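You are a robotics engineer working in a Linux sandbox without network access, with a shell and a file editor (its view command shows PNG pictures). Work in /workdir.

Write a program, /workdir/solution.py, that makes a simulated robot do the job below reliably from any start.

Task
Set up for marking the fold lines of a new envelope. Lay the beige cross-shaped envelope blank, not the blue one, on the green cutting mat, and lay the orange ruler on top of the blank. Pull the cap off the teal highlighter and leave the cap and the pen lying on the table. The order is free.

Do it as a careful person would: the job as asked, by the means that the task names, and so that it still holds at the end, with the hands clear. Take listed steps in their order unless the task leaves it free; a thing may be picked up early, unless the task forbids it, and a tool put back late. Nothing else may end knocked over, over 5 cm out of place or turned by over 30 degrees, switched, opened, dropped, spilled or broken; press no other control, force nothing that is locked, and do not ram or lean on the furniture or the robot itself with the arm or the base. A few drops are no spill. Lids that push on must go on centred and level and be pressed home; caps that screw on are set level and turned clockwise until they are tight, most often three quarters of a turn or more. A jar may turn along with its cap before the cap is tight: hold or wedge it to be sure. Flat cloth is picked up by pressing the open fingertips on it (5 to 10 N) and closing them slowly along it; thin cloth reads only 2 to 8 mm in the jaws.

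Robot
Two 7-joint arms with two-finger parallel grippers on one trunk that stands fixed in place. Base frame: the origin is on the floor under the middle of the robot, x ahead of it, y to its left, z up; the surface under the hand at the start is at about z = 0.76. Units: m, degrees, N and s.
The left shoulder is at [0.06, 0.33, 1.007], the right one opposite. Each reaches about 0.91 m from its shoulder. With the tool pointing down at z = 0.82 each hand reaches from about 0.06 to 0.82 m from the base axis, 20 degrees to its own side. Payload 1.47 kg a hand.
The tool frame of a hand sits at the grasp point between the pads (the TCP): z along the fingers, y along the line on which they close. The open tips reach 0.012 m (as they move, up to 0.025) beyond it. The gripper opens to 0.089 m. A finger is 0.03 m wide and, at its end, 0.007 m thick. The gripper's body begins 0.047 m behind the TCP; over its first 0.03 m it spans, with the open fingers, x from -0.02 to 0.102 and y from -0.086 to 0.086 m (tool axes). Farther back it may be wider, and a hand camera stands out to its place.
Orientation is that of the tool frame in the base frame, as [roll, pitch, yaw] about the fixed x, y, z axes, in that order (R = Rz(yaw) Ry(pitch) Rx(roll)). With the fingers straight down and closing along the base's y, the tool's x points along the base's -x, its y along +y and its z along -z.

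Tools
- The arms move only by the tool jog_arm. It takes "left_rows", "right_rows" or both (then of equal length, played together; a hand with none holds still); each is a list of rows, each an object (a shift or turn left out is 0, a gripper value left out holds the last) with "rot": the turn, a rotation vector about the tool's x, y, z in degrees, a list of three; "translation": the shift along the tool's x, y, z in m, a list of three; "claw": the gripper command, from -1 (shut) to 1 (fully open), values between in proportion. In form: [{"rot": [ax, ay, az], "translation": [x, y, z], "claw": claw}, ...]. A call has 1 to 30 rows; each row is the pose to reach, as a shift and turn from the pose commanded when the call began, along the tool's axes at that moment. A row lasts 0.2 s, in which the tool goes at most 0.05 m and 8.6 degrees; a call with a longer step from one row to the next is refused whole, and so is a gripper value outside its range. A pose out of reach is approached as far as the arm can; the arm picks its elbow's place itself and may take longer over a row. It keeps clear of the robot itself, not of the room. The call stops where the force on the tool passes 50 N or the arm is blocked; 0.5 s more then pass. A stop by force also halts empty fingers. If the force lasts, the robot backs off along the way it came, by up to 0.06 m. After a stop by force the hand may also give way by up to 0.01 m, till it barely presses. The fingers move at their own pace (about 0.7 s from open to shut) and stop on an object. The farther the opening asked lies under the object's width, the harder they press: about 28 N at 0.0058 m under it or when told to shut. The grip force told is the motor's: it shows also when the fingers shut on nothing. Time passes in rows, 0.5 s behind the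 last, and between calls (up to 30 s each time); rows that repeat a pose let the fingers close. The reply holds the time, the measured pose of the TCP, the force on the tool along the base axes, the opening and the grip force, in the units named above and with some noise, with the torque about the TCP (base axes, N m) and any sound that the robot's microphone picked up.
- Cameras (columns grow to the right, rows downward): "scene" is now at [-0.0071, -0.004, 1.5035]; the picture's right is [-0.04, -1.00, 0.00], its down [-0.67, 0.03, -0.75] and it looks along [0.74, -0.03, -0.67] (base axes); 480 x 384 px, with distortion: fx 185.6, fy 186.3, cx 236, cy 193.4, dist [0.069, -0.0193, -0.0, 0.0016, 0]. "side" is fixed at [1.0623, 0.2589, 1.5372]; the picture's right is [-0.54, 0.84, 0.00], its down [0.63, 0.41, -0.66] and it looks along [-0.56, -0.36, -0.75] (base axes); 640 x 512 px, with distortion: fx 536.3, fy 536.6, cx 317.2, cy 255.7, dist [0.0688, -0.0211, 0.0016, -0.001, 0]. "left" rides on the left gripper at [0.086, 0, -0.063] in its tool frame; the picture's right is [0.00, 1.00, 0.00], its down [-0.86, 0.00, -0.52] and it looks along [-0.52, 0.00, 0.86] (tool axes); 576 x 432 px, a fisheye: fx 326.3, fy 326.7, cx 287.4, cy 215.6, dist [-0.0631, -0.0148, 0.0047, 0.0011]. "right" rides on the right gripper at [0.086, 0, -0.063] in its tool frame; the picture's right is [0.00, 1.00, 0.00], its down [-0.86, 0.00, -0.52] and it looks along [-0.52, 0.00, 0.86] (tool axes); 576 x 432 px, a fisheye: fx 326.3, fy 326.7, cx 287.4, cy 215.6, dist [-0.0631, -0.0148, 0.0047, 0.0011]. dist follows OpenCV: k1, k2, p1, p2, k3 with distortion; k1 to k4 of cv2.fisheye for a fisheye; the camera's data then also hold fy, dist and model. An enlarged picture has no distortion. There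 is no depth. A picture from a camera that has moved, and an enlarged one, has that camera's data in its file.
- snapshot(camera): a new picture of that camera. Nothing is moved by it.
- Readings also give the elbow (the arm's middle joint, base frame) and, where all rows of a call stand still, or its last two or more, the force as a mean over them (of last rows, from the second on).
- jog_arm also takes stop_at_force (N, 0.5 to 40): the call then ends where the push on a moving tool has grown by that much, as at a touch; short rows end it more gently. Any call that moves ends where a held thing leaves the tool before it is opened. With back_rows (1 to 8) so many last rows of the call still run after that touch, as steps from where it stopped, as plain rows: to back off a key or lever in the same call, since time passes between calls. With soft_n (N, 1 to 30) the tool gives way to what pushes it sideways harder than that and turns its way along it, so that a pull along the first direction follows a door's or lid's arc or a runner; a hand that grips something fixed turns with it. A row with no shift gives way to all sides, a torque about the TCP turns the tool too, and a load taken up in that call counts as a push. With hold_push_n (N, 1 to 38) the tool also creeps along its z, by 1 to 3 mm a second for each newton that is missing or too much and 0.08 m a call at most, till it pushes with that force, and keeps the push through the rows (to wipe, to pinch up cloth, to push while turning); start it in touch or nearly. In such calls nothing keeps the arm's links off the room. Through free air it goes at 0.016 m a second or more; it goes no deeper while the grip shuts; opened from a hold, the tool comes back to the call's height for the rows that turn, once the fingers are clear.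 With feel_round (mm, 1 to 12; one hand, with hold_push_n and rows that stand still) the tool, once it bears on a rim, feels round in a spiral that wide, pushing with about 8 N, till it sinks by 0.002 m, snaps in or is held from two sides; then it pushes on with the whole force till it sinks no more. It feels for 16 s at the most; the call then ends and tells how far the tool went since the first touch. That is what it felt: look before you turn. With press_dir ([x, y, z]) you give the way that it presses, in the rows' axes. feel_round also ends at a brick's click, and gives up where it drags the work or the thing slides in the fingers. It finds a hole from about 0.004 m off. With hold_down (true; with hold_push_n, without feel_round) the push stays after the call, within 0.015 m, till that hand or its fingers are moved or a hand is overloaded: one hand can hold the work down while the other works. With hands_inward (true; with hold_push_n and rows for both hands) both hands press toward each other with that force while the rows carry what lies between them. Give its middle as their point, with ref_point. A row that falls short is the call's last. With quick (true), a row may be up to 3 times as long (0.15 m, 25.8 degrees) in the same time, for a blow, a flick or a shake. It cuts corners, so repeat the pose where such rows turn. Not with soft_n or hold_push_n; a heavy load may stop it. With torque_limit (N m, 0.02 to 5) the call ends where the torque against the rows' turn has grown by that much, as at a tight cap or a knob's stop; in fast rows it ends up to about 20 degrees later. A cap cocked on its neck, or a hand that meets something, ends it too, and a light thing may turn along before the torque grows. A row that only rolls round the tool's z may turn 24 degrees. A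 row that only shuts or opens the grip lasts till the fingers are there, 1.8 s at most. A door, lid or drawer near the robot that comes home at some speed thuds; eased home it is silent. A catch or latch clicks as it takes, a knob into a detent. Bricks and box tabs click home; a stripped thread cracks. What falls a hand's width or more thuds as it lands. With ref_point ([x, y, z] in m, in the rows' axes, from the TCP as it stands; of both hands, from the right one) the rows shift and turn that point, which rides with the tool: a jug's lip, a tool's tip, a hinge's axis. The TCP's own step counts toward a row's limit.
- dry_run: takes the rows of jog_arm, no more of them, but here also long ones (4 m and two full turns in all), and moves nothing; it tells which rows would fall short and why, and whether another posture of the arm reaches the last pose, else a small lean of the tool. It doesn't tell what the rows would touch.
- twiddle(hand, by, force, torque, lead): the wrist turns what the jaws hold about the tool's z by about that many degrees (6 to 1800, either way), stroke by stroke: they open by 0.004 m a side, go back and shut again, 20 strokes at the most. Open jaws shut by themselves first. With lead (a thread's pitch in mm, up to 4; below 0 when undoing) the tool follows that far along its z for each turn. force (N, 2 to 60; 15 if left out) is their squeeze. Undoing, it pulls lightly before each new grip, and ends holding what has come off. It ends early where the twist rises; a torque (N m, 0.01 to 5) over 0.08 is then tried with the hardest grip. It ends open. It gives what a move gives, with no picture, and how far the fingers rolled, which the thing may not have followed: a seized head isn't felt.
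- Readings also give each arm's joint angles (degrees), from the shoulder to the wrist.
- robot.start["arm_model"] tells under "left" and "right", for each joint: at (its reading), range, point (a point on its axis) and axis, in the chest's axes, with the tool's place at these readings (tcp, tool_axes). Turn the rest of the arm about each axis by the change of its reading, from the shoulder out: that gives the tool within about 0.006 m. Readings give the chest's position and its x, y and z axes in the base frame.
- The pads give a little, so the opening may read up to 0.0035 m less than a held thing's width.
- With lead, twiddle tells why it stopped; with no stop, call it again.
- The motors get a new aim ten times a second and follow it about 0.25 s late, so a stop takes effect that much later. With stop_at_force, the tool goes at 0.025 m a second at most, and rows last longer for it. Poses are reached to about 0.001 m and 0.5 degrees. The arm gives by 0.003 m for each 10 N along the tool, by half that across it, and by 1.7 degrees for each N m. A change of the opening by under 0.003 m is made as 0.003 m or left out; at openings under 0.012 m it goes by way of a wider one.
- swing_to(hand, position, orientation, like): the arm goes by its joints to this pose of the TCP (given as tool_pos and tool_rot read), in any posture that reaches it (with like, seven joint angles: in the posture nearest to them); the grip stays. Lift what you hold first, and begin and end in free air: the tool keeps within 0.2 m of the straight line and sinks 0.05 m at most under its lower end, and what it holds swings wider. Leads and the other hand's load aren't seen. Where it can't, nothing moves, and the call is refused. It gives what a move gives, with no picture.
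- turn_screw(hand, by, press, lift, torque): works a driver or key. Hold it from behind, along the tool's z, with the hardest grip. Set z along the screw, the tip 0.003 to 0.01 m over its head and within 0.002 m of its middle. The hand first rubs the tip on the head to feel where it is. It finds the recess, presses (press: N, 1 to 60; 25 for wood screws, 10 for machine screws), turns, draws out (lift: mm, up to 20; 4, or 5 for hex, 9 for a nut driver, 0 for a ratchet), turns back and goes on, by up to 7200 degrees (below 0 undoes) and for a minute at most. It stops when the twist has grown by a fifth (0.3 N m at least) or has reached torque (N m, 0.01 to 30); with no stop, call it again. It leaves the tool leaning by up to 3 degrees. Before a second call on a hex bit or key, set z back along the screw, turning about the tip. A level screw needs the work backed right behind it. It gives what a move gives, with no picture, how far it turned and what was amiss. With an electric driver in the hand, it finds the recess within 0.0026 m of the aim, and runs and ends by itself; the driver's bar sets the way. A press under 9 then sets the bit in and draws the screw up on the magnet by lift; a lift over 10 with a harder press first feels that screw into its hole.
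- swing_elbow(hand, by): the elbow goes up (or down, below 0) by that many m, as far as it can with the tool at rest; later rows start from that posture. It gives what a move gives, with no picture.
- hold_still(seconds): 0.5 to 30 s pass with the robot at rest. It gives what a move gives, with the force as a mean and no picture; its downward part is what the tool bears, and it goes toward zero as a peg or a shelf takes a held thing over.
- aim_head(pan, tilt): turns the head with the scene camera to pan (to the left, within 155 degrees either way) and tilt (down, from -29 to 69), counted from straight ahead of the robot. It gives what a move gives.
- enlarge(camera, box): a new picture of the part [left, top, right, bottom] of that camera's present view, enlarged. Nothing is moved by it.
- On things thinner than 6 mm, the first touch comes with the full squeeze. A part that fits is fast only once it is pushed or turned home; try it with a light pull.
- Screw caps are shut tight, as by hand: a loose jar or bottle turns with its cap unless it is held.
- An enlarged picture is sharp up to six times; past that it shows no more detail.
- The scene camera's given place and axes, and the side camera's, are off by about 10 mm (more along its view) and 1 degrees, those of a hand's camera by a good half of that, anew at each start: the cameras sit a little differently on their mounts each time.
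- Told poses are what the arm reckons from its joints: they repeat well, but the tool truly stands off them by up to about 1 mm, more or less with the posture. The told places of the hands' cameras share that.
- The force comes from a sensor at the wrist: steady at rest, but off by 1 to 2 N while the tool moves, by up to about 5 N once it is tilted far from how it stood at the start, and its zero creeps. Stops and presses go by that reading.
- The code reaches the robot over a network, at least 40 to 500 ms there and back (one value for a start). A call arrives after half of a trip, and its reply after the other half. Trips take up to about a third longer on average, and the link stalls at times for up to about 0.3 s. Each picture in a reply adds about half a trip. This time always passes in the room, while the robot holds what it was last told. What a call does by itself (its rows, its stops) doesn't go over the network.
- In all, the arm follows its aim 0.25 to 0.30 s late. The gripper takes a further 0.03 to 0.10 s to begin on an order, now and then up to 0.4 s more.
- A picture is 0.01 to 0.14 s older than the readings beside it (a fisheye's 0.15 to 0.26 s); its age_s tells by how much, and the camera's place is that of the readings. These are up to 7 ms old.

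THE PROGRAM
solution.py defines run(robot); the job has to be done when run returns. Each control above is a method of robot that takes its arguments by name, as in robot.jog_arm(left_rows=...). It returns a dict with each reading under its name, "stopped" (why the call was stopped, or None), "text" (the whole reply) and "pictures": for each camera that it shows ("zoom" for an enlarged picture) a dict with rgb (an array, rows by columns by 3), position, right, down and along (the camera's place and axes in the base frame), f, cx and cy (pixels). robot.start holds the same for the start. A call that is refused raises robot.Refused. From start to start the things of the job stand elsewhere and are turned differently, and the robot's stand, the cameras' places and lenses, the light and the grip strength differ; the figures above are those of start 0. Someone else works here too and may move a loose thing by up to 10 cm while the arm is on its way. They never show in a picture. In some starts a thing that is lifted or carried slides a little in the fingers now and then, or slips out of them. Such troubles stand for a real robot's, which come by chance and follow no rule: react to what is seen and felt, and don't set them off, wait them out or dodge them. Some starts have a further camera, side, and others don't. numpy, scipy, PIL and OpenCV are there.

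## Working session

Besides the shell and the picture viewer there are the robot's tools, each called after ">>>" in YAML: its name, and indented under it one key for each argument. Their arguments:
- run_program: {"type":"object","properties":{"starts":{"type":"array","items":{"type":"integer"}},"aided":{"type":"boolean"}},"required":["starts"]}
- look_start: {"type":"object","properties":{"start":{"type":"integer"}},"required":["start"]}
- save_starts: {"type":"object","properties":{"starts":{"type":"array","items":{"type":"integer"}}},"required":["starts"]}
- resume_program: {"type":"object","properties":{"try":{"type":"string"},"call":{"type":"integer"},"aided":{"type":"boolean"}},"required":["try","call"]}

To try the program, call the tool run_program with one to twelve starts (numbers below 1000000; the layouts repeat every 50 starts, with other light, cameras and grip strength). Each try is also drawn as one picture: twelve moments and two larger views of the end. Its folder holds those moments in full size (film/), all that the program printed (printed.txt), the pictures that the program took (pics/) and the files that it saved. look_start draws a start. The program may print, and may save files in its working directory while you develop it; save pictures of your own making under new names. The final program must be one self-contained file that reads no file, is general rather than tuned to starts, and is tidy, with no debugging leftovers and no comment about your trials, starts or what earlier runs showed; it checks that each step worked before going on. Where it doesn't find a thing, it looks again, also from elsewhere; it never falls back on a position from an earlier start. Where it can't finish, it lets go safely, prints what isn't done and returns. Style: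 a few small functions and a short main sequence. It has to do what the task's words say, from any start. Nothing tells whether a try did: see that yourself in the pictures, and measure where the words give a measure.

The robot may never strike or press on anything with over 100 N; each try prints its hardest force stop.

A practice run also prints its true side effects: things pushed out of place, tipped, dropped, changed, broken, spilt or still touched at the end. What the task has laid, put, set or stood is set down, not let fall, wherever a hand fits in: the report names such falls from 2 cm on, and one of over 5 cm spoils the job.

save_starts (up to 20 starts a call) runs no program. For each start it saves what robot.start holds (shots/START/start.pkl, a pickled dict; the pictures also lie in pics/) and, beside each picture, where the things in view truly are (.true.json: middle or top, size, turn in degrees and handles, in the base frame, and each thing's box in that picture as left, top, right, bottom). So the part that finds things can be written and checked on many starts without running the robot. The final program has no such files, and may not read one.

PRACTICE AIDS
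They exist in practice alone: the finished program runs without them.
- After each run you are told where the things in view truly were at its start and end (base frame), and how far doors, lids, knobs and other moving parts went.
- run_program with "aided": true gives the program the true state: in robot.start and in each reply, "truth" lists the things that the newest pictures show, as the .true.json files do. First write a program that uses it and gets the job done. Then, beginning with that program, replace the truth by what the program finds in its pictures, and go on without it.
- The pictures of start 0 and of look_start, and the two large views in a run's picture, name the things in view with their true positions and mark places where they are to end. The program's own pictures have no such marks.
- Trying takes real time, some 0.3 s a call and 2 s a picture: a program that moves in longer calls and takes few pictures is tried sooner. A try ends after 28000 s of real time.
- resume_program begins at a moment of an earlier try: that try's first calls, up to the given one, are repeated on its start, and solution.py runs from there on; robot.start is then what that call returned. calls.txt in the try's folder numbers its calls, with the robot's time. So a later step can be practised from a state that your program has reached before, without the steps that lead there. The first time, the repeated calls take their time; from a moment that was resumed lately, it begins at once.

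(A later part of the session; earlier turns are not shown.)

>>> run_program:
  starts: [36,24,0,3]
  aided: true

```text
start 36: the program ran to its end; ended at 139 s after 80 calls; force stops 0; side effects: none; picture: runs/040_start36/film.png
truly, at the start (base frame, m): envelope blank middle [0.454, 0.367, 0.761], its own corners [[0.325, 0.438, 0.76], [0.307, 0.354, 0.76], [0.592, 0.3, 0.765], [0.607, 0.372, 0.765]], 100% lying open; green mat top [0.45, 0.101, 0.762], turned 0.0 degrees; ruler middle [0.775, 0.056, 0.761], turned -76.0 degrees; highlighter middle [0.42, -0.13, 0.768], turned -89.0 degrees; highlighter cap middle [0.419, -0.083, 0.769], turned 91.0 degrees; cutting mat middle [0.45, 0.1, 0.761], turned 0.0 degrees; glue nozzle middle [0.733, -0.24, 0.935], turned to 0.0 degrees (shut 0.0, open 180.0); long thin paper wedge middle [0.697, 0.269, 0.76], its own corners [[0.653, 0.292, 0.76], [0.649, 0.279, 0.76], [0.744, 0.251, 0.76], [0.743, 0.255, 0.76]], 100% lying open; long wide paper wedge middle [0.71, 0.276, 0.76], its own corners [[0.666, 0.308, 0.761], [0.653, 0.294, 0.76], [0.76, 0.251, 0.761], [0.666, 0.308, 0.761]], 100% lying open; right table drawer middle [0.437, -0.27, 0.664], slid to 0.0 (shut 0.0, open 0.31); finished envelope middle [0.617, -0.341, 0.761], its own corners [[0.505, -0.306, 0.76], [0.511, -0.392, 0.76], [0.594, -0.38, 0.761], [0.589, -0.306, 0.761]], 52% lying open; glue bottle middle [0.733, -0.24, 0.842], turned -90.0 degrees; paper scrap middle [0.731, 0.272, 0.76], its own corners [[0.725, 0.276, 0.76], [0.725, 0.276, 0.76], [0.733, 0.267, 0.76], [0.733, 0.278, 0.76]], 100% lying open; paper strip middle [0.731, 0.284, 0.76], its own corners [[0.703, 0.284, 0.76], [0.703, 0.284, 0.76], [0.754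, 0.284, 0.76], [0.738, 0.291, 0.76]], 100% lying open; paper strip middle [0.736, 0.316, 0.76], its own corners [[0.716, 0.333, 0.76], [0.743, 0.292, 0.76], [0.758, 0.301, 0.76], [0.727, 0.339, 0.76]], 100% lying open; left table drawer middle [0.437, 0.47, 0.664], slid to 0.0 (shut 0.0, open 0.31)
truly, at the end (base frame, m): envelope blank middle [0.443, 0.103, 0.763], its own corners [[0.301, 0.144, 0.763], [0.302, 0.058, 0.763], [0.592, 0.068, 0.763], [0.591, 0.141, 0.763]], 100% lying open; green mat top [0.45, 0.101, 0.762], turned 0.0 degrees; ruler middle [0.446, 0.104, 0.764], turned 2.0 degrees; highlighter middle [0.421, -0.195, 0.768], turned -89.0 degrees; left table drawer middle [0.437, 0.47, 0.664], slid to 0.0 (shut 0.0, open 0.31); invitation card middle [0.62, -0.49, 0.76], its own corners [[0.573, -0.436, 0.76], [0.563, -0.533, 0.76], [0.666, -0.544, 0.76], [0.677, -0.447, 0.76]], 100% lying open; finished envelope middle [0.617, -0.341, 0.761], its own corners [[0.505, -0.306, 0.76], [0.511, -0.392, 0.76], [0.594, -0.38, 0.761], [0.589, -0.306, 0.761]], 52% lying open; blank paper label middle [0.63, -0.6, 0.76], its own corners [[0.597, -0.612, 0.76], [0.656, -0.623, 0.76], [0.662, -0.588, 0.76], [0.603, -0.578, 0.76]], 100% lying open; letter middle [0.66, 0.6, 0.76], its own corners [[0.551, 0.643, 0.76], [0.56, 0.538, 0.76], [0.769, 0.557, 0.76], [0.76, 0.661, 0.76]], 100% lying open; right table drawer middle [0.437, -0.27, 0.664], slid to 0.0 (shut 0.0, open 0.31)
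truly, parts that move: glue nozzle turns from 0 (shut) to 180 (open) degrees: 0 at the start, 0 to 0 on the way, 0 at the end; right table drawer slides from 0 (shut) to 310 (open) mm: 0 at the start, 0 to 0 on the way, 0 at the end; left table drawer slides from 0 (shut) to 310 (open) mm: 0 at the start, 0 to 0 on the way, 0 at the end

t8 m429,110,0 b438,368,-12 r739,68,-77 p404,-106,-90
 m[30, 0]e[9, 9]  land {'l': ([-15, 23], 78, 0)} b[24, -2]e[8, -1] b[22, 2]e[6, 3]
t37 m453,110,0 b429,236,0 r763,68,-77 p428,-107,-90
  land {'l': ([-17, -70], 90, 0)} b[-4, -8]e[4, -1] b[-6, -10]e[2, -3]
t56 m451,108,0 b449,111,1 r761,66,-77 p426,-108,-90
  land {'l': ([-3, 15], 103, -40)} r[18, -16]e[4, -6] r[16, -8]e[2, 2] pinch 13s 5.3 b[4, -8]e[9, 0]
t109 m455,101,0 b452,103,1 r453,105,2 p429,-115,90
  land {'l': ([0, 46], 270, 20), 'r': ([0, -46], -270, 20)} p[-8, -4]e[1, 3] p[-6, -12]e[3, -5]
t138 m453,100,0 b450,102,1 r451,104,2 p429,-203,-88 p429,-79,-88
All done.

start 24: the program ran to its end; ended at 198 s after 111 calls; force stops 0; side effects: none; picture: runs/040_start24/film.png
truly, at the start (base frame, m): envelope blank middle [0.454, 0.267, 0.761], its own corners [[0.325, 0.338, 0.76], [0.307, 0.254, 0.76], [0.592, 0.2, 0.765], [0.607, 0.272, 0.765]], 100% lying open; green mat top [0.45, 0.001, 0.762], turned 0.0 degrees; ruler middle [0.755, -0.266, 0.761], turned -180.0 degrees; highlighter middle [0.42, -0.23, 0.768], turned -89.0 degrees; cutting mat middle [0.45, 0.0, 0.761], turned 0.0 degrees; highlighter cap middle [0.419, -0.183, 0.769], turned 91.0 degrees; glue nozzle middle [0.733, -0.34, 0.935], turned to 0.0 degrees (shut 0.0, open 180.0); long thin paper wedge middle [0.697, 0.169, 0.76], its own corners [[0.653, 0.192, 0.76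], [0.649, 0.179, 0.76], [0.744, 0.151, 0.76], [0.743, 0.155, 0.76]], 100% lying open; long wide paper wedge middle [0.71, 0.176, 0.76], its own corners [[0.666, 0.208, 0.761], [0.653, 0.194, 0.76], [0.76, 0.151, 0.761], [0.666, 0.208, 0.761]], 100% lying open; finished envelope middle [0.617, -0.441, 0.761], its own corners [[0.505, -0.406, 0.76], [0.511, -0.492, 0.76], [0.594, -0.48, 0.761], [0.589, -0.406, 0.761]], 52% lying open; glue bottle middle [0.733, -0.34, 0.842], turned -90.0 degrees; paper scrap middle [0.731, 0.172, 0.76], its own corners [[0.725, 0.176, 0.76], [0.725, 0.176, 0.76], [0.733, 0.167, 0.76], [0.733, 0.178, 0.76]], 100% lying open; paper scrap middle [0.729, 0.192, 0.76], its own corners [[0.722, 0.196, 0.76], [0.714, 0.187, 0.76], [0.74, 0.193, 0.76], [0.74, 0.193, 0.76]], 100% lying open; paper strip middle [0.731, 0.184, 0.76], its own corners [[0.703, 0.184, 0.76], [0.703, 0.184, 0.76], [0.754, 0.184, 0.76], [0.738, 0.191, 0.76]], 100% lying open; right table drawer middle [0.437, -0.37, 0.664], slid to 0.0 (shut 0.0, open 0.31); paper strip middle [0.736, 0.216, 0.76], its own corners [[0.716, 0.233, 0.76], [0.743, 0.192, 0.76], [0.758, 0.201, 0.76], [0.727, 0.239, 0.76]], 100% lying open
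truly, at the end (base frame, m): envelope blank middle [0.447, -0.003, 0.763], its own corners [[0.305, 0.04, 0.763], [0.305, -0.046, 0.763], [0.595, -0.039, 0.763], [0.595, 0.034, 0.763]], 100% lying open; green mat top [0.45, 0.001, 0.762], turned 0.0 degrees; ruler middle [0.448, 0.005, 0.764], turned -179.0 degrees; highlighter middle [0.423, -0.296, 0.768], turned -91.0 degrees; finished envelope middle [0.617, -0.441, 0.761], its own corners [[0.505, -0.406, 0.76], [0.511, -0.492, 0.76], [0.594, -0.48, 0.761], [0.589, -0.406, 0.761]], 52% lying open; left table drawer middle [0.437, 0.37, 0.664], slid to 0.0 (shut 0.0, open 0.31); right table drawer middle [0.437, -0.37, 0.664], slid to 0.0 (shut 0.0, open 0.31); invitation card middle [0.62, -0.59, 0.76], its own corners [[0.573, -0.536, 0.76], [0.563, -0.633, 0.76], [0.666, -0.644, 0.76], [0.677, -0.547, 0.76]], 100% lying open; letter middle [0.66, 0.5, 0.76], its own corners [[0.551, 0.543, 0.76], [0.56, 0.438, 0.76], [0.769, 0.457, 0.76], [0.76, 0.561, 0.76]], 100% lying open; highlighter cap middle [0.423, -0.184, 0.769], turned 90.0 degrees; glue nozzle middle [0.733, -0.34, 0.935], turned to 0.0 degrees (shut 0.0, open 180.0); blank paper label middle [0.63, -0.7, 0.76], its own corners [[0.597, -0.712, 0.76], [0.656, -0.723, 0.76], [0.662, -0.688, 0.76], [0.603, -0.678, 0.76]], 100% lying open; glue bottle middle [0.733, -0.34, 0.842], turned -90.0 degrees
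truly, parts that move: glue nozzle turns from 0 (shut) to 180 (open) degrees: 0 at the start, 0 to 0 on the way, 0 at the end; right table drawer slides from 0 (shut) to 310 (open) mm: 0 at the start, 0 to 0 on the way, 0 at the end; left table drawer slides from 0 (shut) to 310 (open) mm: 0 at the start, 0 to 0 on the way, 0 at the end; ink pad lid turns from 0 (shut) to 125 (open) degrees: -0 at the start, -0 to -0 on the way, -0 at the end

t8 m450,23,0 b462,297,-11 r756,-248,1 p418,-206,90
 m[2, -32]e[2, -10]  land {'l': ([-17, 23], 79, 0)} b[-2, -40]e[6, -10] b[0, -36]e[8, -6]
t42 m450,-13,0 b417,126,-1 r756,-284,1 p418,-241,90
  land {'l': ([-20, -68], 89, 0)} b[4, -2]e[6, -11] b[2, 2]e[5, -7]
t67 m452,-13,0 b451,-16,1 r758,-284,1 p419,-241,90
  land {'r': ([-105, -1], -179, -40)} r[0, 24]e[3, 6] r[54, 54]e[-23, 4]Setback while laying the ruler on the blank: the ruler has moved

t85 m452,-11,0 b451,-14,1 r840,-250,1 p420,-239,90
  land {'r': ([-135, -1], -179, -40)} r[-2, 22]e[3, 6] r[0, 22]e[5, 6] pinch 10s 4.9
t120 m452,-9,0 b451,-12,1 r773,-202,0 p420,-237,90
  land {'r': ([0, 0], -180, -40)} r[-2, 18]e[4, 5] r[-8, 20]e[-2, 7] pinch 10s 4.8 b[2, 16]e[7, 7]
t164 m452,7,0 b452,6,0 r451,12,1 p420,-221,90
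  land {'l': ([0, 50], 270, 20), 'r': ([0, -50], -270, 20)} p[0, 16]e[0, 17] p[6, -4]e[6, -3]
t196 m452,8,0 b452,6,0 r451,13,1 p421,-311,88 p424,-183,-88
All done.

start 0: the program ran to its end; ended at 177 s after 92 calls; force stops 0; side effects: none; picture: runs/040_start0/film.png
truly, at the start (base frame, m): envelope blank middle [0.504, 0.267, 0.761], its own corners [[0.375, 0.338, 0.76], [0.357, 0.254, 0.76], [0.642, 0.2, 0.765], [0.657, 0.272, 0.765]], 100% lying open; green mat top [0.5, 0.0, 0.762], turned 0.0 degrees; ruler middle [0.829, -0.095, 0.761], turned 92.0 degrees; highlighter middle [0.47, -0.23, 0.768], turned -89.0 degrees; cutting mat middle [0.5, 0.0, 0.761], turned 0.0 degrees; highlighter cap middle [0.469, -0.183, 0.769], turned 91.0 degrees; glue nozzle middle [0.783, -0.34, 0.935], turned to 0.0 degrees (shut 0.0, open 180.0); long thin paper wedge middle [0.747, 0.169, 0.76], its own corners [[0.703, 0.192, 0.76], [0.699, 0.179, 0.76], [0.794, 0.151, 0.76], [0.793, 0.155, 0.76]], 100% lying open; right table drawer middle [0.487, -0.37, 0.664], slid to 0.0 (shut 0.0, open 0.31); long wide paper wedge middle [0.76, 0.176, 0.76], its own corners [[0.716, 0.208, 0.761], [0.703, 0.194, 0.76], [0.81, 0.151, 0.761], [0.716, 0.208, 0.761]], 100% lying open; finished envelope middle [0.667, -0.441, 0.761], its own corners [[0.555, -0.406, 0.76], [0.561, -0.492, 0.76], [0.644, -0.48, 0.761], [0.639, -0.406, 0.761]], 52% lying open; paper scrap middle [0.781, 0.172, 0.76], its own corners [[0.775, 0.176, 0.76], [0.775, 0.176, 0.76], [0.783, 0.167, 0.76], [0.783, 0.178, 0.76]], 100% lying open; paper scrap middle [0.779, 0.192, 0.76], its own corners [[0.772, 0.196, 0.76], [0.764, 0.187, 0.76], [0.79, 0.193, 0.76], [0.79, 0.193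, 0.76]], 100% lying open; paper strip middle [0.781, 0.184, 0.76], its own corners [[0.753, 0.184, 0.76], [0.753, 0.184, 0.76], [0.804, 0.184, 0.76], [0.788, 0.191, 0.76]], 100% lying open; glue bottle middle [0.783, -0.34, 0.842], turned -90.0 degrees; paper strip middle [0.786, 0.216, 0.76], its own corners [[0.766, 0.233, 0.76], [0.793, 0.192, 0.76], [0.808, 0.201, 0.76], [0.777, 0.239, 0.76]], 100% lying open
truly, at the end (base frame, m): envelope blank middle [0.494, -0.003, 0.763], its own corners [[0.353, 0.041, 0.763], [0.352, -0.045, 0.763], [0.642, -0.042, 0.763], [0.643, 0.032, 0.763]], 100% lying open; green mat top [0.5, 0.0, 0.762], turned 0.0 degrees; ruler middle [0.501, -0.003, 0.764], turned 0.0 degrees; highlighter middle [0.47, -0.295, 0.768], turned -90.0 degrees; left table drawer middle [0.487, 0.37, 0.664], slid to 0.0 (shut 0.0, open 0.31); right table drawer middle [0.487, -0.37, 0.664], slid to 0.0 (shut 0.0, open 0.31); finished envelope middle [0.667, -0.441, 0.761], its own corners [[0.555, -0.406, 0.76], [0.561, -0.492, 0.76], [0.644, -0.48, 0.761], [0.639, -0.406, 0.761]], 52% lying open; highlighter cap middle [0.468, -0.183, 0.769], turned 91.0 degrees; invitation card middle [0.67, -0.59, 0.76], its own corners [[0.623, -0.536, 0.76], [0.613, -0.633, 0.76], [0.716, -0.644, 0.76], [0.727, -0.547, 0.76]], 100% lying open; letter middle [0.71, 0.5, 0.76], its own corners [[0.601, 0.543, 0.76], [0.61, 0.438, 0.76], [0.819, 0.457, 0.76], [0.81, 0.561, 0.76]], 100% lying open
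truly, parts that move: glue nozzle turns from 0 (shut) to 180 (open) degrees: 0 at the start, 0 to 0 on the way, 0 at the end; right table drawer slides from 0 (shut) to 310 (open) mm: 0 at the start, 0 to 0 on the way, 0 at the end; left table drawer slides from 0 (shut) to 310 (open) mm: 0 at the start, 0 to 0 on the way, 0 at the end; ink pad lid turns from 0 (shut) to 125 (open) degrees: -0 at the start, -0 to -0 on the way, -0 at the end

t8 m489,0,0 b500,266,-12 r812,-96,-89 p460,-224,-89
 m[14, 0]e[3, 0]  land {'l': ([-15, 24], 78, 0)} b[10, -4]e[6, -5] b[10, -4]e[6, -5]
t42 m499,-5,0 b471,128,0 r822,-100,-89 p470,-228,-89
  land {'l': ([-18, -70], 90, 0)} b[2, 2]e[5, -1] b[2, 0]e[6, -3]
t67 m501,-4,0 b500,-8,0 r824,-100,-89 p471,-228,-89
  land {'r': ([25, 1], -179, -45)} r[2, 4]e[-3, -1]
t92 m501,-4,0 b500,-6,0 r703,-101,89 p471,-227,-89
  land {'r': ([0, 15], -91, -40)} r[2, -2]e[-1, -5] r[2, -4]e[-1, -7] pinch 12s 7.0 b[-6, 4]e[0, 1]
t142 m501,-4,0 b498,-8,-1 r503,-8,0 p471,-228,-89
  land {'l': ([-1, 49], 271, 20), 'r': ([1, -49], -269, 20)} p[-4, 16]e[-2, 10] p[-2, 14]e[0, 8]
t175 m501,-2,0 b498,-6,0 r503,-6,0 p470,-316,-89 p471,-188,-86
All done.

start 3: the program ran to its end; ended at 154 s after 80 calls; force stops 0; side effects: none; picture: runs/040_start3/film.png
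truly, at the start (base frame, m): envelope blank middle [0.454, 0.267, 0.761], its own corners [[0.325, 0.338, 0.76], [0.307, 0.254, 0.76], [0.592, 0.2, 0.765], [0.607, 0.272, 0.765]], 100% lying open; green mat top [0.45, 0.001, 0.762], turned 0.0 degrees; ruler middle [0.693, -0.062, 0.761], turned -68.0 degrees; highlighter middle [0.42, -0.23, 0.768], turned -89.0 degrees; highlighter cap middle [0.419, -0.183, 0.769], turned 91.0 degrees; cutting mat middle [0.45, 0.0, 0.761], turned 0.0 degrees; glue nozzle middle [0.733, -0.34, 0.935], turned to 0.0 degrees (shut 0.0, open 180.0); glue bottle middle [0.733, -0.34, 0.842], turned -90.0 degrees; finished envelope middle [0.617, -0.441, 0.761], its own corners [[0.505, -0.406, 0.76], [0.511, -0.492, 0.76], [0.594, -0.48, 0.761], [0.589, -0.406, 0.761]], 52% lying open; right table drawer middle [0.437, -0.37, 0.664], slid to 0.0 (shut 0.0, open 0.31); long thin paper wedge middle [0.697, 0.169, 0.76], its own corners [[0.653, 0.192, 0.76], [0.649, 0.179, 0.76], [0.744, 0.151, 0.76], [0.743, 0.155, 0.76]], 100% lying open; long wide paper wedge middle [0.71, 0.176, 0.76], its own corners [[0.666, 0.208, 0.761], [0.653, 0.194, 0.76], [0.76, 0.151, 0.761], [0.666, 0.208, 0.761]], 100% lying open; paper scrap middle [0.731, 0.172, 0.76], its own corners [[0.725, 0.176, 0.76], [0.725, 0.176, 0.76], [0.733, 0.167, 0.76], [0.733, 0.178, 0.76]], 100% lying open; paper scrap middle [0.729, 0.192, 0.76], its own corners [[0.722, 0.196, 0.76], [0.714, 0.187, 0.76], [0.74, 0.193, 0.76], [0.74, 0.193, 0.76]], 100% lying open; paper strip middle [0.731, 0.184, 0.76], its own corners [[0.703, 0.184, 0.76], [0.703, 0.184, 0.76], [0.754, 0.184, 0.76], [0.738, 0.191, 0.76]], 100% lying open; paper strip middle [0.736, 0.216, 0.76],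 its own corners [[0.716, 0.233, 0.76], [0.743, 0.192, 0.76], [0.758, 0.201, 0.76], [0.727, 0.239, 0.76]], 100% lying open
truly, at the end (base frame, m): envelope blank middle [0.447, -0.003, 0.763], its own corners [[0.306, 0.042, 0.763], [0.305, -0.044, 0.763], [0.595, -0.041, 0.763], [0.596, 0.032, 0.763]], 100% lying open; green mat top [0.45, 0.0, 0.762], turned 0.0 degrees; ruler middle [0.455, -0.002, 0.764], turned -1.0 degrees; highlighter middle [0.421, -0.295, 0.768], turned -90.0 degrees; finished envelope middle [0.617, -0.441, 0.761], its own corners [[0.505, -0.406, 0.76], [0.511, -0.492, 0.76], [0.594, -0.48, 0.761], [0.589, -0.406, 0.761]], 52% lying open; right table drawer middle [0.437, -0.37, 0.664], slid to 0.0 (shut 0.0, open 0.31); left table drawer middle [0.437, 0.37, 0.664], slid to 0.0 (shut 0.0, open 0.31); invitation card middle [0.62, -0.59, 0.76], its own corners [[0.573, -0.536, 0.76], [0.563, -0.633, 0.76], [0.666, -0.644, 0.76], [0.677, -0.547, 0.76]], 100% lying open; letter middle [0.66, 0.5, 0.76], its own corners [[0.551, 0.543, 0.76], [0.56, 0.438, 0.76], [0.769, 0.457, 0.76], [0.76, 0.561, 0.76]], 100% lying open; highlighter cap middle [0.422, -0.183, 0.769], turned 90.0 degrees; glue nozzle middle [0.733, -0.34, 0.935], turned to 0.0 degrees (shut 0.0, open 180.0); blank paper label middle [0.63, -0.7, 0.76], its own corners [[0.597, -0.712, 0.76], [0.656, -0.723, 0.76], [0.662, -0.688, 0.76], [0.603, -0.678, 0.76]], 100% lying open; glue bottle middle [0.733, -0.34, 0.842], turned -90.0 degrees
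truly, parts that move: glue nozzle turns from 0 (shut) to 180 (open) degrees: 0 at the start, 0 to 0 on the way, 0 at the end; right table drawer slides from 0 (shut) to 310 (open) mm: 0 at the start, 0 to 0 on the way, 0 at the end; left table drawer slides from 0 (shut) to 310 (open) mm: 0 at the start, 0 to 0 on the way, 0 at the end

t8 m471,4,0 b481,270,-10 r718,-59,-68 p443,-220,-90
 m[-24, 10]e[-3, 13]  land {'l': ([-17, 23], 80, 0)} b[-22, 4]e[5, 7] b[-22, 2]e[5, 5]
t44 m449,8,0 b414,144,-1 r696,-55,-68 p421,-216,-90
  land {'l': ([-19, -68], 89, 0)} b[0, 0]e[1, 9] b[0, -4]e[1, 5]
t68 m449,8,0 b451,8,0 r696,-55,-68 p421,-216,-90
  land {'l': ([0, 0], 112, -40)} r[-6, -2]e[-3, 5] r[-8, 0]e[-5, 7] pinch 11s 6.3 b[0, -8]e[4, 0]
t121 m449,7,0 b450,5,0 r457,4,-1 p421,-216,-90
  land {'l': ([0, 49], 270, 20), 'r': ([0, -49], -270, 20)} p[0, -8]e[1, -3] p[0, -2]e[1, 3]
t152 m449,6,0 b450,3,0 r457,3,-1 p423,-306,-90 p424,-180,-84
All done.
```

```bash
cd /workdir; wc dev/main.py; cat dev/main.py | head -420
```

```text
  626  3612 29607 dev/main.py
"""Lay the envelope blank on the cutting mat, the ruler on the blank, and uncap the highlighter.

Each round parks the arms, surveys the desk and does one action for the first step that is still
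open. Places are (x, y) in the base frame, heights count from the desk, angles are in degrees.
"""
from collections import Counter, namedtuple
from contextlib import suppress
from itertools import product

import cv2
import numpy as np
from scipy.spatial.transform import Rotation

DESK = 0.76
SIDES = {'left': 1, 'right': -1}
SHOULDERS = {hand: np.array([0.06, 0.33 * side]) for hand, side in SIDES.items()}
WRIST = 0.247           # from the TCP back to the wrist
REACH = 0.67            # farthest level distance of the wrist from the shoulder
FULL_GAP = 0.0887
PARK_JOINTS = [-27, -28, 0, 137, 0, 70, -27]
HIGH, HOVER, LOW = 0.25, 0.10, 0.042
TALLEST = 0.21          # the hand keeps aside from other things up to this height
LEANS = {'carry': (-40, -20), 'drag': (-40, -20, -52), 'rake': (-35, -45, -55)}
ATTEMPTS = 8

CELL = 0.002
GRID = np.stack(np.meshgrid(np.arange(0.10, 1.16, CELL), np.arange(-0.70, 0.76, CELL), indexing='ij'), -1)

Thing = namedtuple('Thing', 'kind mask centre yaw length width')
Scene = namedtuple('Scene', 'mat blank ruler pen clutter tall')
Pose = namedtuple('Pose', 'place height yaw lean gap', defaults=[None] * 5)
norm = np.linalg.norm


class Setback(Exception):
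    """An action did not go as planned; the desk has to be surveyed again."""


def check(condition, complaint):
    if not condition:
        raise Setback(complaint)


# ---------------------------------------------------------------- geometry

def heading(yaw):
    return np.array([np.cos(np.radians(yaw)), np.sin(np.radians(yaw))])


def bearing(vector):
    return np.degrees(np.arctan2(vector[1], vector[0]))


def nearest(yaw, wanted, period=180):
    """The angle equivalent to yaw that lies nearest to wanted."""
    return wanted + (yaw - wanted + period / 2) % period - period / 2


def tool_rotation(yaw, lean, roll=0):
    """Fingers down, tips leaning toward the heading yaw, closing across it, camera behind it."""
    return Rotation.from_euler('ZXY', [yaw, roll, 180 - lean], degrees=True)


def wrist_yaw(hand, place, yaw):
    """The winding of a heading that keeps the last joint off its limits."""
    return nearest(yaw, bearing(place - SHOULDERS[hand]) + 180 * SIDES[hand], 360)


def behind(pose, distance):
    """The place under the point that lies a distance back from the TCP along the fingers."""
    return pose.place - distance * np.sin(np.radians(pose.lean)) * heading(pose.yaw)


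def inside(thing, margin=0.0):
    """The grid cells within a thing's bounding rectangle."""
    offset = GRID - thing.centre
    return ((np.abs(offset @ heading(thing.yaw)) < thing.length / 2 + margin)
            & (np.abs(offset @ heading(thing.yaw + 90)) < thing.width / 2 + margin))


def clearance(mask):
    """A function that tells how far the nearest of some places is from the mask."""
    distance = cv2.distanceTransform(np.uint8(~mask), cv2.DIST_L2, 5) * CELL

    def least(places):
        cells = np.clip((np.array(places) - GRID[0, 0]) / CELL, 0, np.array(mask.shape) - 1).astype(int)
        return distance[cells[:, 0], cells[:, 1]].min()
    return least


# ---------------------------------------------------------------- vision

def project(picture, points):
    """Pixel places of base-frame points; far outside the picture where the lens cannot see."""
    offset = points - picture['position']
    x, y, z = (offset @ picture[axis] for axis in ('right', 'down', 'along'))
    k = list(picture.get('dist', [])) + [0.0] * 5
    radius = np.hypot(x, y) + 1e-9
    angle = np.arctan2(radius, z)
    if picture.get('model') == 'fisheye':
        spread = angle * np.polyval([k[3], k[2], k[1], k[0], 1], angle ** 2)
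    else:
        tangent = np.tan(np.minimum(angle, 1.0))
        spread = tangent * np.polyval([k[4], k[1], k[0], 1], tangent ** 2)
    column = picture['cx'] + picture['f'] * x * spread / radius
    row = picture['cy'] + picture.get('fy', picture['f']) * y * spread / radius
    return np.float32(np.where(angle < 0.95, [column, row], -1e4))


class View:
    """A picture laid onto the desk's grid and sorted by colour. gap is a hand camera's finger gap."""

    def __init__(self, picture, gap=None, height=0.002):
        column, row = project(picture, np.dstack([GRID, np.full(GRID.shape[:2], DESK + height)]))
        rows, columns = picture['rgb'].shape[:2]
        self.seen = (column > 1) & (column < columns - 2) & (row > 1) & (row < rows - 2)
        if gap is not None:
            ahead, aside = (row - picture['cy']) / picture['f'], np.abs(column - picture['cx']) / picture['f']
            self.seen &= (ahead < 0.06) | ((ahead < 0.5) & (aside < 4 * gap - 0.03))
        rgb = cv2.remap(cv2.GaussianBlur(np.float32(picture['rgb']), (0, 0), 0.7), column, row, cv2.INTER_LINEAR) + 4
        red, blue = np.log(rgb[..., 0] / rgb[..., 1]), np.log(rgb[..., 2] / rgb[..., 1])
        self.red = red
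        level = rgb.max(-1)
        self.bright = self.seen & (rgb[..., 1] > 1.5 * np.median(rgb[self.seen, 1]))
        lit = self.seen & (level > 55) & (level > 0.45 * cv2.dilate(level, np.ones((9, 9))))
        green = self.seen & (red < -0.4) & (blue > -0.6) & (blue < 0.25) & (level > 25)
        self.teal = green & (blue > (min(np.median(blue[green]) + 0.11, -0.1) if green.any() else 0))
        self.colours = {
            'mat': green,
            'pen': green,
            'ruler': lit & (red > 0.35) & (red + blue < 0.0),
            'blank': lit & (red > 0.0) & (red < 0.35) & (red + blue < -0.03) & (blue > -0.7)}


def morph(mask, operation, size):
    disc = cv2.getStructuringElement(cv2.MORPH_ELLIPSE, (int(size / CELL) | 1,) * 2)
    return cv2.morphologyEx(np.uint8(mask), operation, disc) > 0


def area(mask):
    return mask.sum() * CELL ** 2


def blobs(mask, least_area, closing=0.006, opening=0.01):
    """The cleaned, connected parts of a mask, largest first."""
    mask = morph(morph(mask, cv2.MORPH_CLOSE, closing), cv2.MORPH_OPEN, opening)
    count, labels, stats, _ = cv2.connectedComponentsWithStats(np.uint8(mask))
    large = [i for i in range(1, count) if stats[i, cv2.CC_STAT_AREA] * CELL ** 2 > least_area]
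    return sorted((labels == i for i in large), key=area, reverse=True)


def outline(kind, mask):
    """A thing with the rectangle round its mask: the smallest for the mat, else on its main axis."""
    points = GRID[mask]
    if kind == 'mat':
        _, (first, second), yaw = cv2.minAreaRect(np.float32(points))
        yaw += 90 * (second > first)
    else:
        yaw = bearing(np.linalg.eigh(np.cov(points.T))[1][:, 1])
    axes = np.array([heading(yaw), heading(yaw + 90)])
    low, high = (points @ axes.T).min(0), (points @ axes.T).max(0)
    return Thing(kind, mask, (low + high) / 2 @ axes, nearest(yaw, 0), *(high - low))


def find_mat(view):
    """The green pieces that make a rectangle with no bare desk in it; the blank may hide much of it."""
    mat = None
    for piece in blobs(view.colours['mat'], 4e-4):
        joined = outline('mat', piece | mat.mask if mat else piece)
        if view.teal[piece].mean() < 0.5 and joined.length < 0.33 and joined.width < 0.25:
            mat = joined
    if mat and mat.length > 0.27 and mat.width > 0.19:
        covered = morph(view.colours['mat'] | view.colours['blank'] | view.colours['ruler'], cv2.MORPH_CLOSE, 0.012)
        if covered[inside(mat, -0.008)].mean() > 0.93:
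            return mat


def find_blank(view):
    """The large beige shape on the desk that is far from filling its bounding rectangle."""
    beige = view.colours['blank']
    covered = view.colours['ruler'] & morph(beige, cv2.MORPH_CLOSE, 0.05)
    for piece in blobs(beige | covered, 0.025, closing=0.012, opening=0.04):
        blank = outline('blank', piece)
        filling = area(piece) / (blank.length * blank.width)
        shaped = 0.24 < blank.length < 0.35 and 0.18 < blank.width < 0.27 and 0.45 < filling < 0.72
        if shaped and 0.24 < blank.centre[0] < 0.8:
            return blank


def find_ruler(view):
    """The long straight strip that is a deeper orange than a wooden floor."""
    for piece in blobs(view.colours['ruler'], 0.003):
        ruler = outline('ruler', piece)
        if 0.2 < ruler.length < 0.35 and 0.018 < ruler.width < 0.06 and np.median(view.red[piece]) > 0.47:
            return ruler


def find_pen(view):
    """The teal parts, which are bluer than the mat: one while the cap is over the nib, else two."""
    parts = [outline('pen', piece) for piece in blobs(view.teal, 4e-4, closing=0.008, opening=0.012)]
    parts = [part for part in parts if part.length < 0.16 and 0.015 < part.width < 0.05]
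    parts = [part for part in parts if norm(part.centre - parts[0].centre) < 0.22]
    if len(parts) > 1:
        whole = outline('pen', parts[0].mask | parts[1].mask)
        if whole.length < 0.16 and whole.width < 0.045:
            parts = [whole]
    if parts and parts[0].length > (0.055 if len(parts) > 1 else 0.1):
        return parts


def find_clutter(view, things):
    """Masks of all other things, and of those that may stand tall: neither small nor plain like paper."""
    others = view.bright.copy()
    for thing in filter(None, things):
        others &= ~inside(thing, 0.008)
    clutter, tall = np.zeros_like(others), np.zeros_like(others)
    for piece in blobs(others, 2e-4, closing=0.012, opening=0.012):
        clutter |= piece
        if area(piece) > 0.006 and view.red[piece].std() > 0.04:
            tall |= piece
    return clutter, tall


def track(view, thing):
    """How far a thing lies, in a hand camera's view, from where the survey placed it."""
    evidence = view.seen * np.where(view.colours[thing.kind], 1, -1)
    for cover in {'mat': ['blank', 'ruler'], 'blank': ['ruler']}.get(thing.kind, []):
        evidence[view.colours[cover]] = 0
    reach = int(0.12 / CELL)
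    rim = morph(thing.mask, cv2.MORPH_DILATE, 0.024)
    left, top, wide, tall = cv2.boundingRect(np.uint8(rim))
    model = np.float32(2 * thing.mask - 1 * rim)[top:top + tall, left:left + wide]
    window = np.pad(np.float32(evidence), reach)[top:top + tall + 2 * reach, left:left + wide + 2 * reach]
    score = cv2.GaussianBlur(cv2.matchTemplate(window, model, cv2.TM_CCORR), (0, 0), 2)
    steps = np.moveaxis(np.indices(score.shape), 0, -1) - reach
    i, j = np.unravel_index(np.argmax(score - 0.05 * (steps ** 2).sum(-1)), score.shape)
    found = window[i:i + tall, j:j + wide][model > 0]
    check(area(found > 0) > max(5e-4, area(found < 0)), f'the {thing.kind} is not under the hand')
    return steps[i, j] * CELL


# ---------------------------------------------------------------- the robot

class Bot:
    """Both arms and the cameras. A Pose field that is None keeps its present value."""

    def __init__(self, robot):
        self.robot, self.reading = robot, robot.start
        self.turns = dict.fromkeys(SIDES, (0.0, 0.0))       # the yaw and lean last aimed at
        self.free_force = dict.fromkeys(SIDES, 0.0)
        self.head_errors = []                               # as measured by the hands' cameras
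        self.head_offset = np.zeros(2)                      # the correction used in this round

    def read(self, hand, name):
        return np.array(self.reading[f'{hand}_{name}'])

    def place(self, hand):
        return self.read(hand, 'tool_pos')[:2]

    def height(self, hand):
        return self.read(hand, 'tool_pos')[2] - DESK

    def rotation(self, hand):
        return Rotation.from_euler('xyz', self.read(hand, 'tool_rot'), degrees=True)

    def state(self, hand):
        """The measured x, y, height, yaw, lean and roll."""
        yaw, roll, pitch = (self.rotation(hand) * tool_rotation(0, 0)).as_euler('ZXY', degrees=True)
        return np.array([*self.place(hand), self.height(hand), nearest(yaw, self.turns[hand][0], 360), -pitch, roll])

    def row(self, hand, state, gap):
        """The jog row that leads to a state."""
        back = self.rotation(hand).inv()
        row = {'translation': back.apply(state[:3] + [0, 0, DESK] - self.read(hand, 'tool_pos')).tolist(),
               'rot': (back * tool_rotation(*state[3:])).as_rotvec(degrees=True).tolist()}
        if gap is not None:
            row['claw'] = 2 * gap / FULL_GAP - 1
        return row

    def jog(self, paths, goals, **options):
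        """Play the hands' paths of states in one call; return what went wrong, if anything."""
        rows = {f'{hand}_rows': [self.row(hand, state, goals[hand].gap) for state in path] for hand, path in paths.items()}
        try:
            self.reading = self.robot.jog_arm(**rows, **options)
        except self.robot.Refused as refusal:
            return str(refusal)
        trouble = self.reading['stopped']
        for hand, path in paths.items():
            self.turns[hand] = tuple(path[-1, 3:5])
            miss = self.state(hand) - path[-1]
            if norm(miss[:2]) > 0.012 or norm(miss[3:]) > 3:
                self.turns[hand] = tuple(self.state(hand)[3:5])
                trouble = trouble or 'an arm fell short'
        return trouble

    def move(self, goals, step=0.04, turn=7.0, wait=0, may_stop=False, **options):
        """Move hands along straight lines to their Poses, at most step and turn in a row."""
        spans = {}
        for hand, goal in goals.items():
            kept = (self.place(hand), self.height(hand), *self.turns[hand])
            spans[hand] = np.hstack([old if new is None else new for old, new in zip(kept, goal)] + [0]) - self.state(hand)
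        count = 1 + int(max(max(norm(span[:3]) / step, norm(span[3:]) / turn) for span in spans.values()))
        shares = np.minimum(np.arange(1, count + wait + 1) / count, 1)
        paths = {hand: self.state(hand) + np.outer(shares, span) for hand, span in spans.items()}
        for first in range(0, len(shares), 22):
            trouble = self.jog({hand: path[first:first + 22] for hand, path in paths.items()}, goals, **options)
            if trouble:
                return check(may_stop, trouble)

    def go(self, hand, *pose, gap=None, **options):
        self.move({hand: Pose(*pose, gap=gap)}, **options)

    def lift(self, hand, by, **options):
        self.go(hand, None, self.height(hand) + by, **options)

    def press(self, hand, force, *pose, **options):
        """Move while the fingertips push down with a force."""
        down = self.rotation(hand).inv().apply([0, 0, -1]).tolist()
        self.go(hand, *pose, hold_push_n=max(1.0, force + self.free_force[hand]), press_dir=down, **options)

    def touch(self, hand):
        self.free_force[hand] = float(self.read(hand, 'force')[2])
        self.go(hand, None, 0.008, step=0.004, stop_at_force=2, may_stop=True)

    def grips(self, hand):
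        return self.read(hand, 'finger_force') > 3 and self.read(hand, 'opening') > 0.01

    def hand_view(self, hand, height=0.002):
        picture = self.robot.snapshot(camera=hand)['pictures'][hand]
        return View(picture, self.read(hand, 'opening'), height)

    def head_view(self):
        picture = self.robot.enlarge(camera='scene', box=[100, 90, 380, 290])['pictures']['zoom']
        return View({**picture, 'position': picture['position'] + np.append(self.head_offset, 0)})

    def locate(self, hands, thing):
        """How far the hands' cameras see a thing off its surveyed place."""
        height = 0.008 if thing.kind == 'pen' else 0.002
        shift = np.mean([track(self.hand_view(hand, height), thing) for hand in hands], axis=0)
        self.head_errors.append(self.head_offset + shift)
        return shift

    def land(self, thing, goals):
        """Set the fingertips down at Poses planned for a thing; return how far off the plan it lay."""
        for height in (HIGH, HOVER):
            self.move({hand: goal._replace(place=behind(goal, 0.05), height=height) for hand, goal in goals.items()})
        shift = self.locate(goals, thing)
        check(norm(shift) < 0.045, f'the {thing.kind} has moved')
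        self.move({hand: Pose(goal.place + shift, LOW) for hand, goal in goals.items()}, step=0.02)
        for hand in goals:
            self.touch(hand)
            check(0.012 < self.height(hand) < 0.037, f'the fingers did not land by the {thing.kind}')
        return shift

    def confirm(self, hand, thing, shift):
        check(norm(self.locate([hand], thing) - shift) < 0.03, f'the {thing.kind} has moved')

    def let_go(self, hands):
        """Set down what the hands hold, open them and raise them."""
        for hand in hands:
            if self.grips(hand) and self.height(hand) > 0.033:
                self.touch(hand)
        self.move({hand: Pose(height=self.height(hand) + 0.001, gap=max(0.044, min(self.read(hand, 'opening'), FULL_GAP)))
                   for hand in hands}, may_stop=True)
        self.move({hand: Pose(height=HIGH) for hand in hands}, step=0.03, may_stop=True)

    def park(self):
        """Let go and take both arms out of the head's view, elbows up."""
        low = [hand for hand in SIDES if self.height(hand) < HIGH - 0.05]
        if low:
            self.let_go(low)
        self.move({hand: Pose((0.36, 0.48 * side), HIGH, 180 * side, 0) for hand, side in SIDES.items()}, may_stop=True)
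        for (hand, side), height in product(SIDES.items(), (HIGH, HIGH, HIGH + 0.05, HIGH + 0.1)):
            if np.abs(self.read(hand, 'joint angles') - PARK_JOINTS).max() > 25:
                with suppress(self.robot.Refused):
                    self.reading = self.robot.swing_to(hand=hand, position=[0.36, 0.48 * side, DESK + height],
                                                       orientation=[180, 0, 0], like=PARK_JOINTS)
                    self.turns[hand] = (180.0 * side, 0.0)

    def views(self):
        """Views of the desk from one place after another, the best first."""
        if self.head_errors:
            self.head_offset = np.median(self.head_errors, axis=0)
        for pan, tilt in ((0, 52), (-20, 50), (20, 50), (0, 64)):
            self.robot.aim_head(pan=pan, tilt=tilt)
            yield self.head_view()
        for hand, side in SIDES.items():
            self.go(hand, (0.45, 0.15 * side), 0.42, 180 * side, -35, gap=FULL_GAP, may_stop=True)
            view = self.hand_view(hand)
            self.park()
            yield view


def survey(bot):
    """Find the things of the job, looking from elsewhere for any that is missing."""
    bot.park()
    found, overview = [None] * 4, None
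    for view in bot.views():
        overview = overview or view
        found = [old or find(view) for old, find in zip(found, (find_mat, find_blank, find_ruler, find_pen))]
        if all(found):
            break
    return Scene(*found, *find_clutter(overview, found[:3] + (found[3] or [])))


# ---------------------------------------------------------------- the blank

def blank_done(scene):
    if not (scene.mat and scene.blank):
        return False
    slack = 2.5 if ruler_done(scene) else 1
    return (norm(scene.blank.centre - scene.mat.centre) < 0.012 * slack
            and abs(nearest(scene.blank.yaw - scene.mat.yaw, 0)) < 6 * slack)


def panel(blank):
    """The middle of the panel where the blank's flaps cross."""
    depth = cv2.distanceTransform(np.uint8(blank.mask), cv2.DIST_L2, 5)
    return GRID[depth > depth.max() - 1].mean(0)
```

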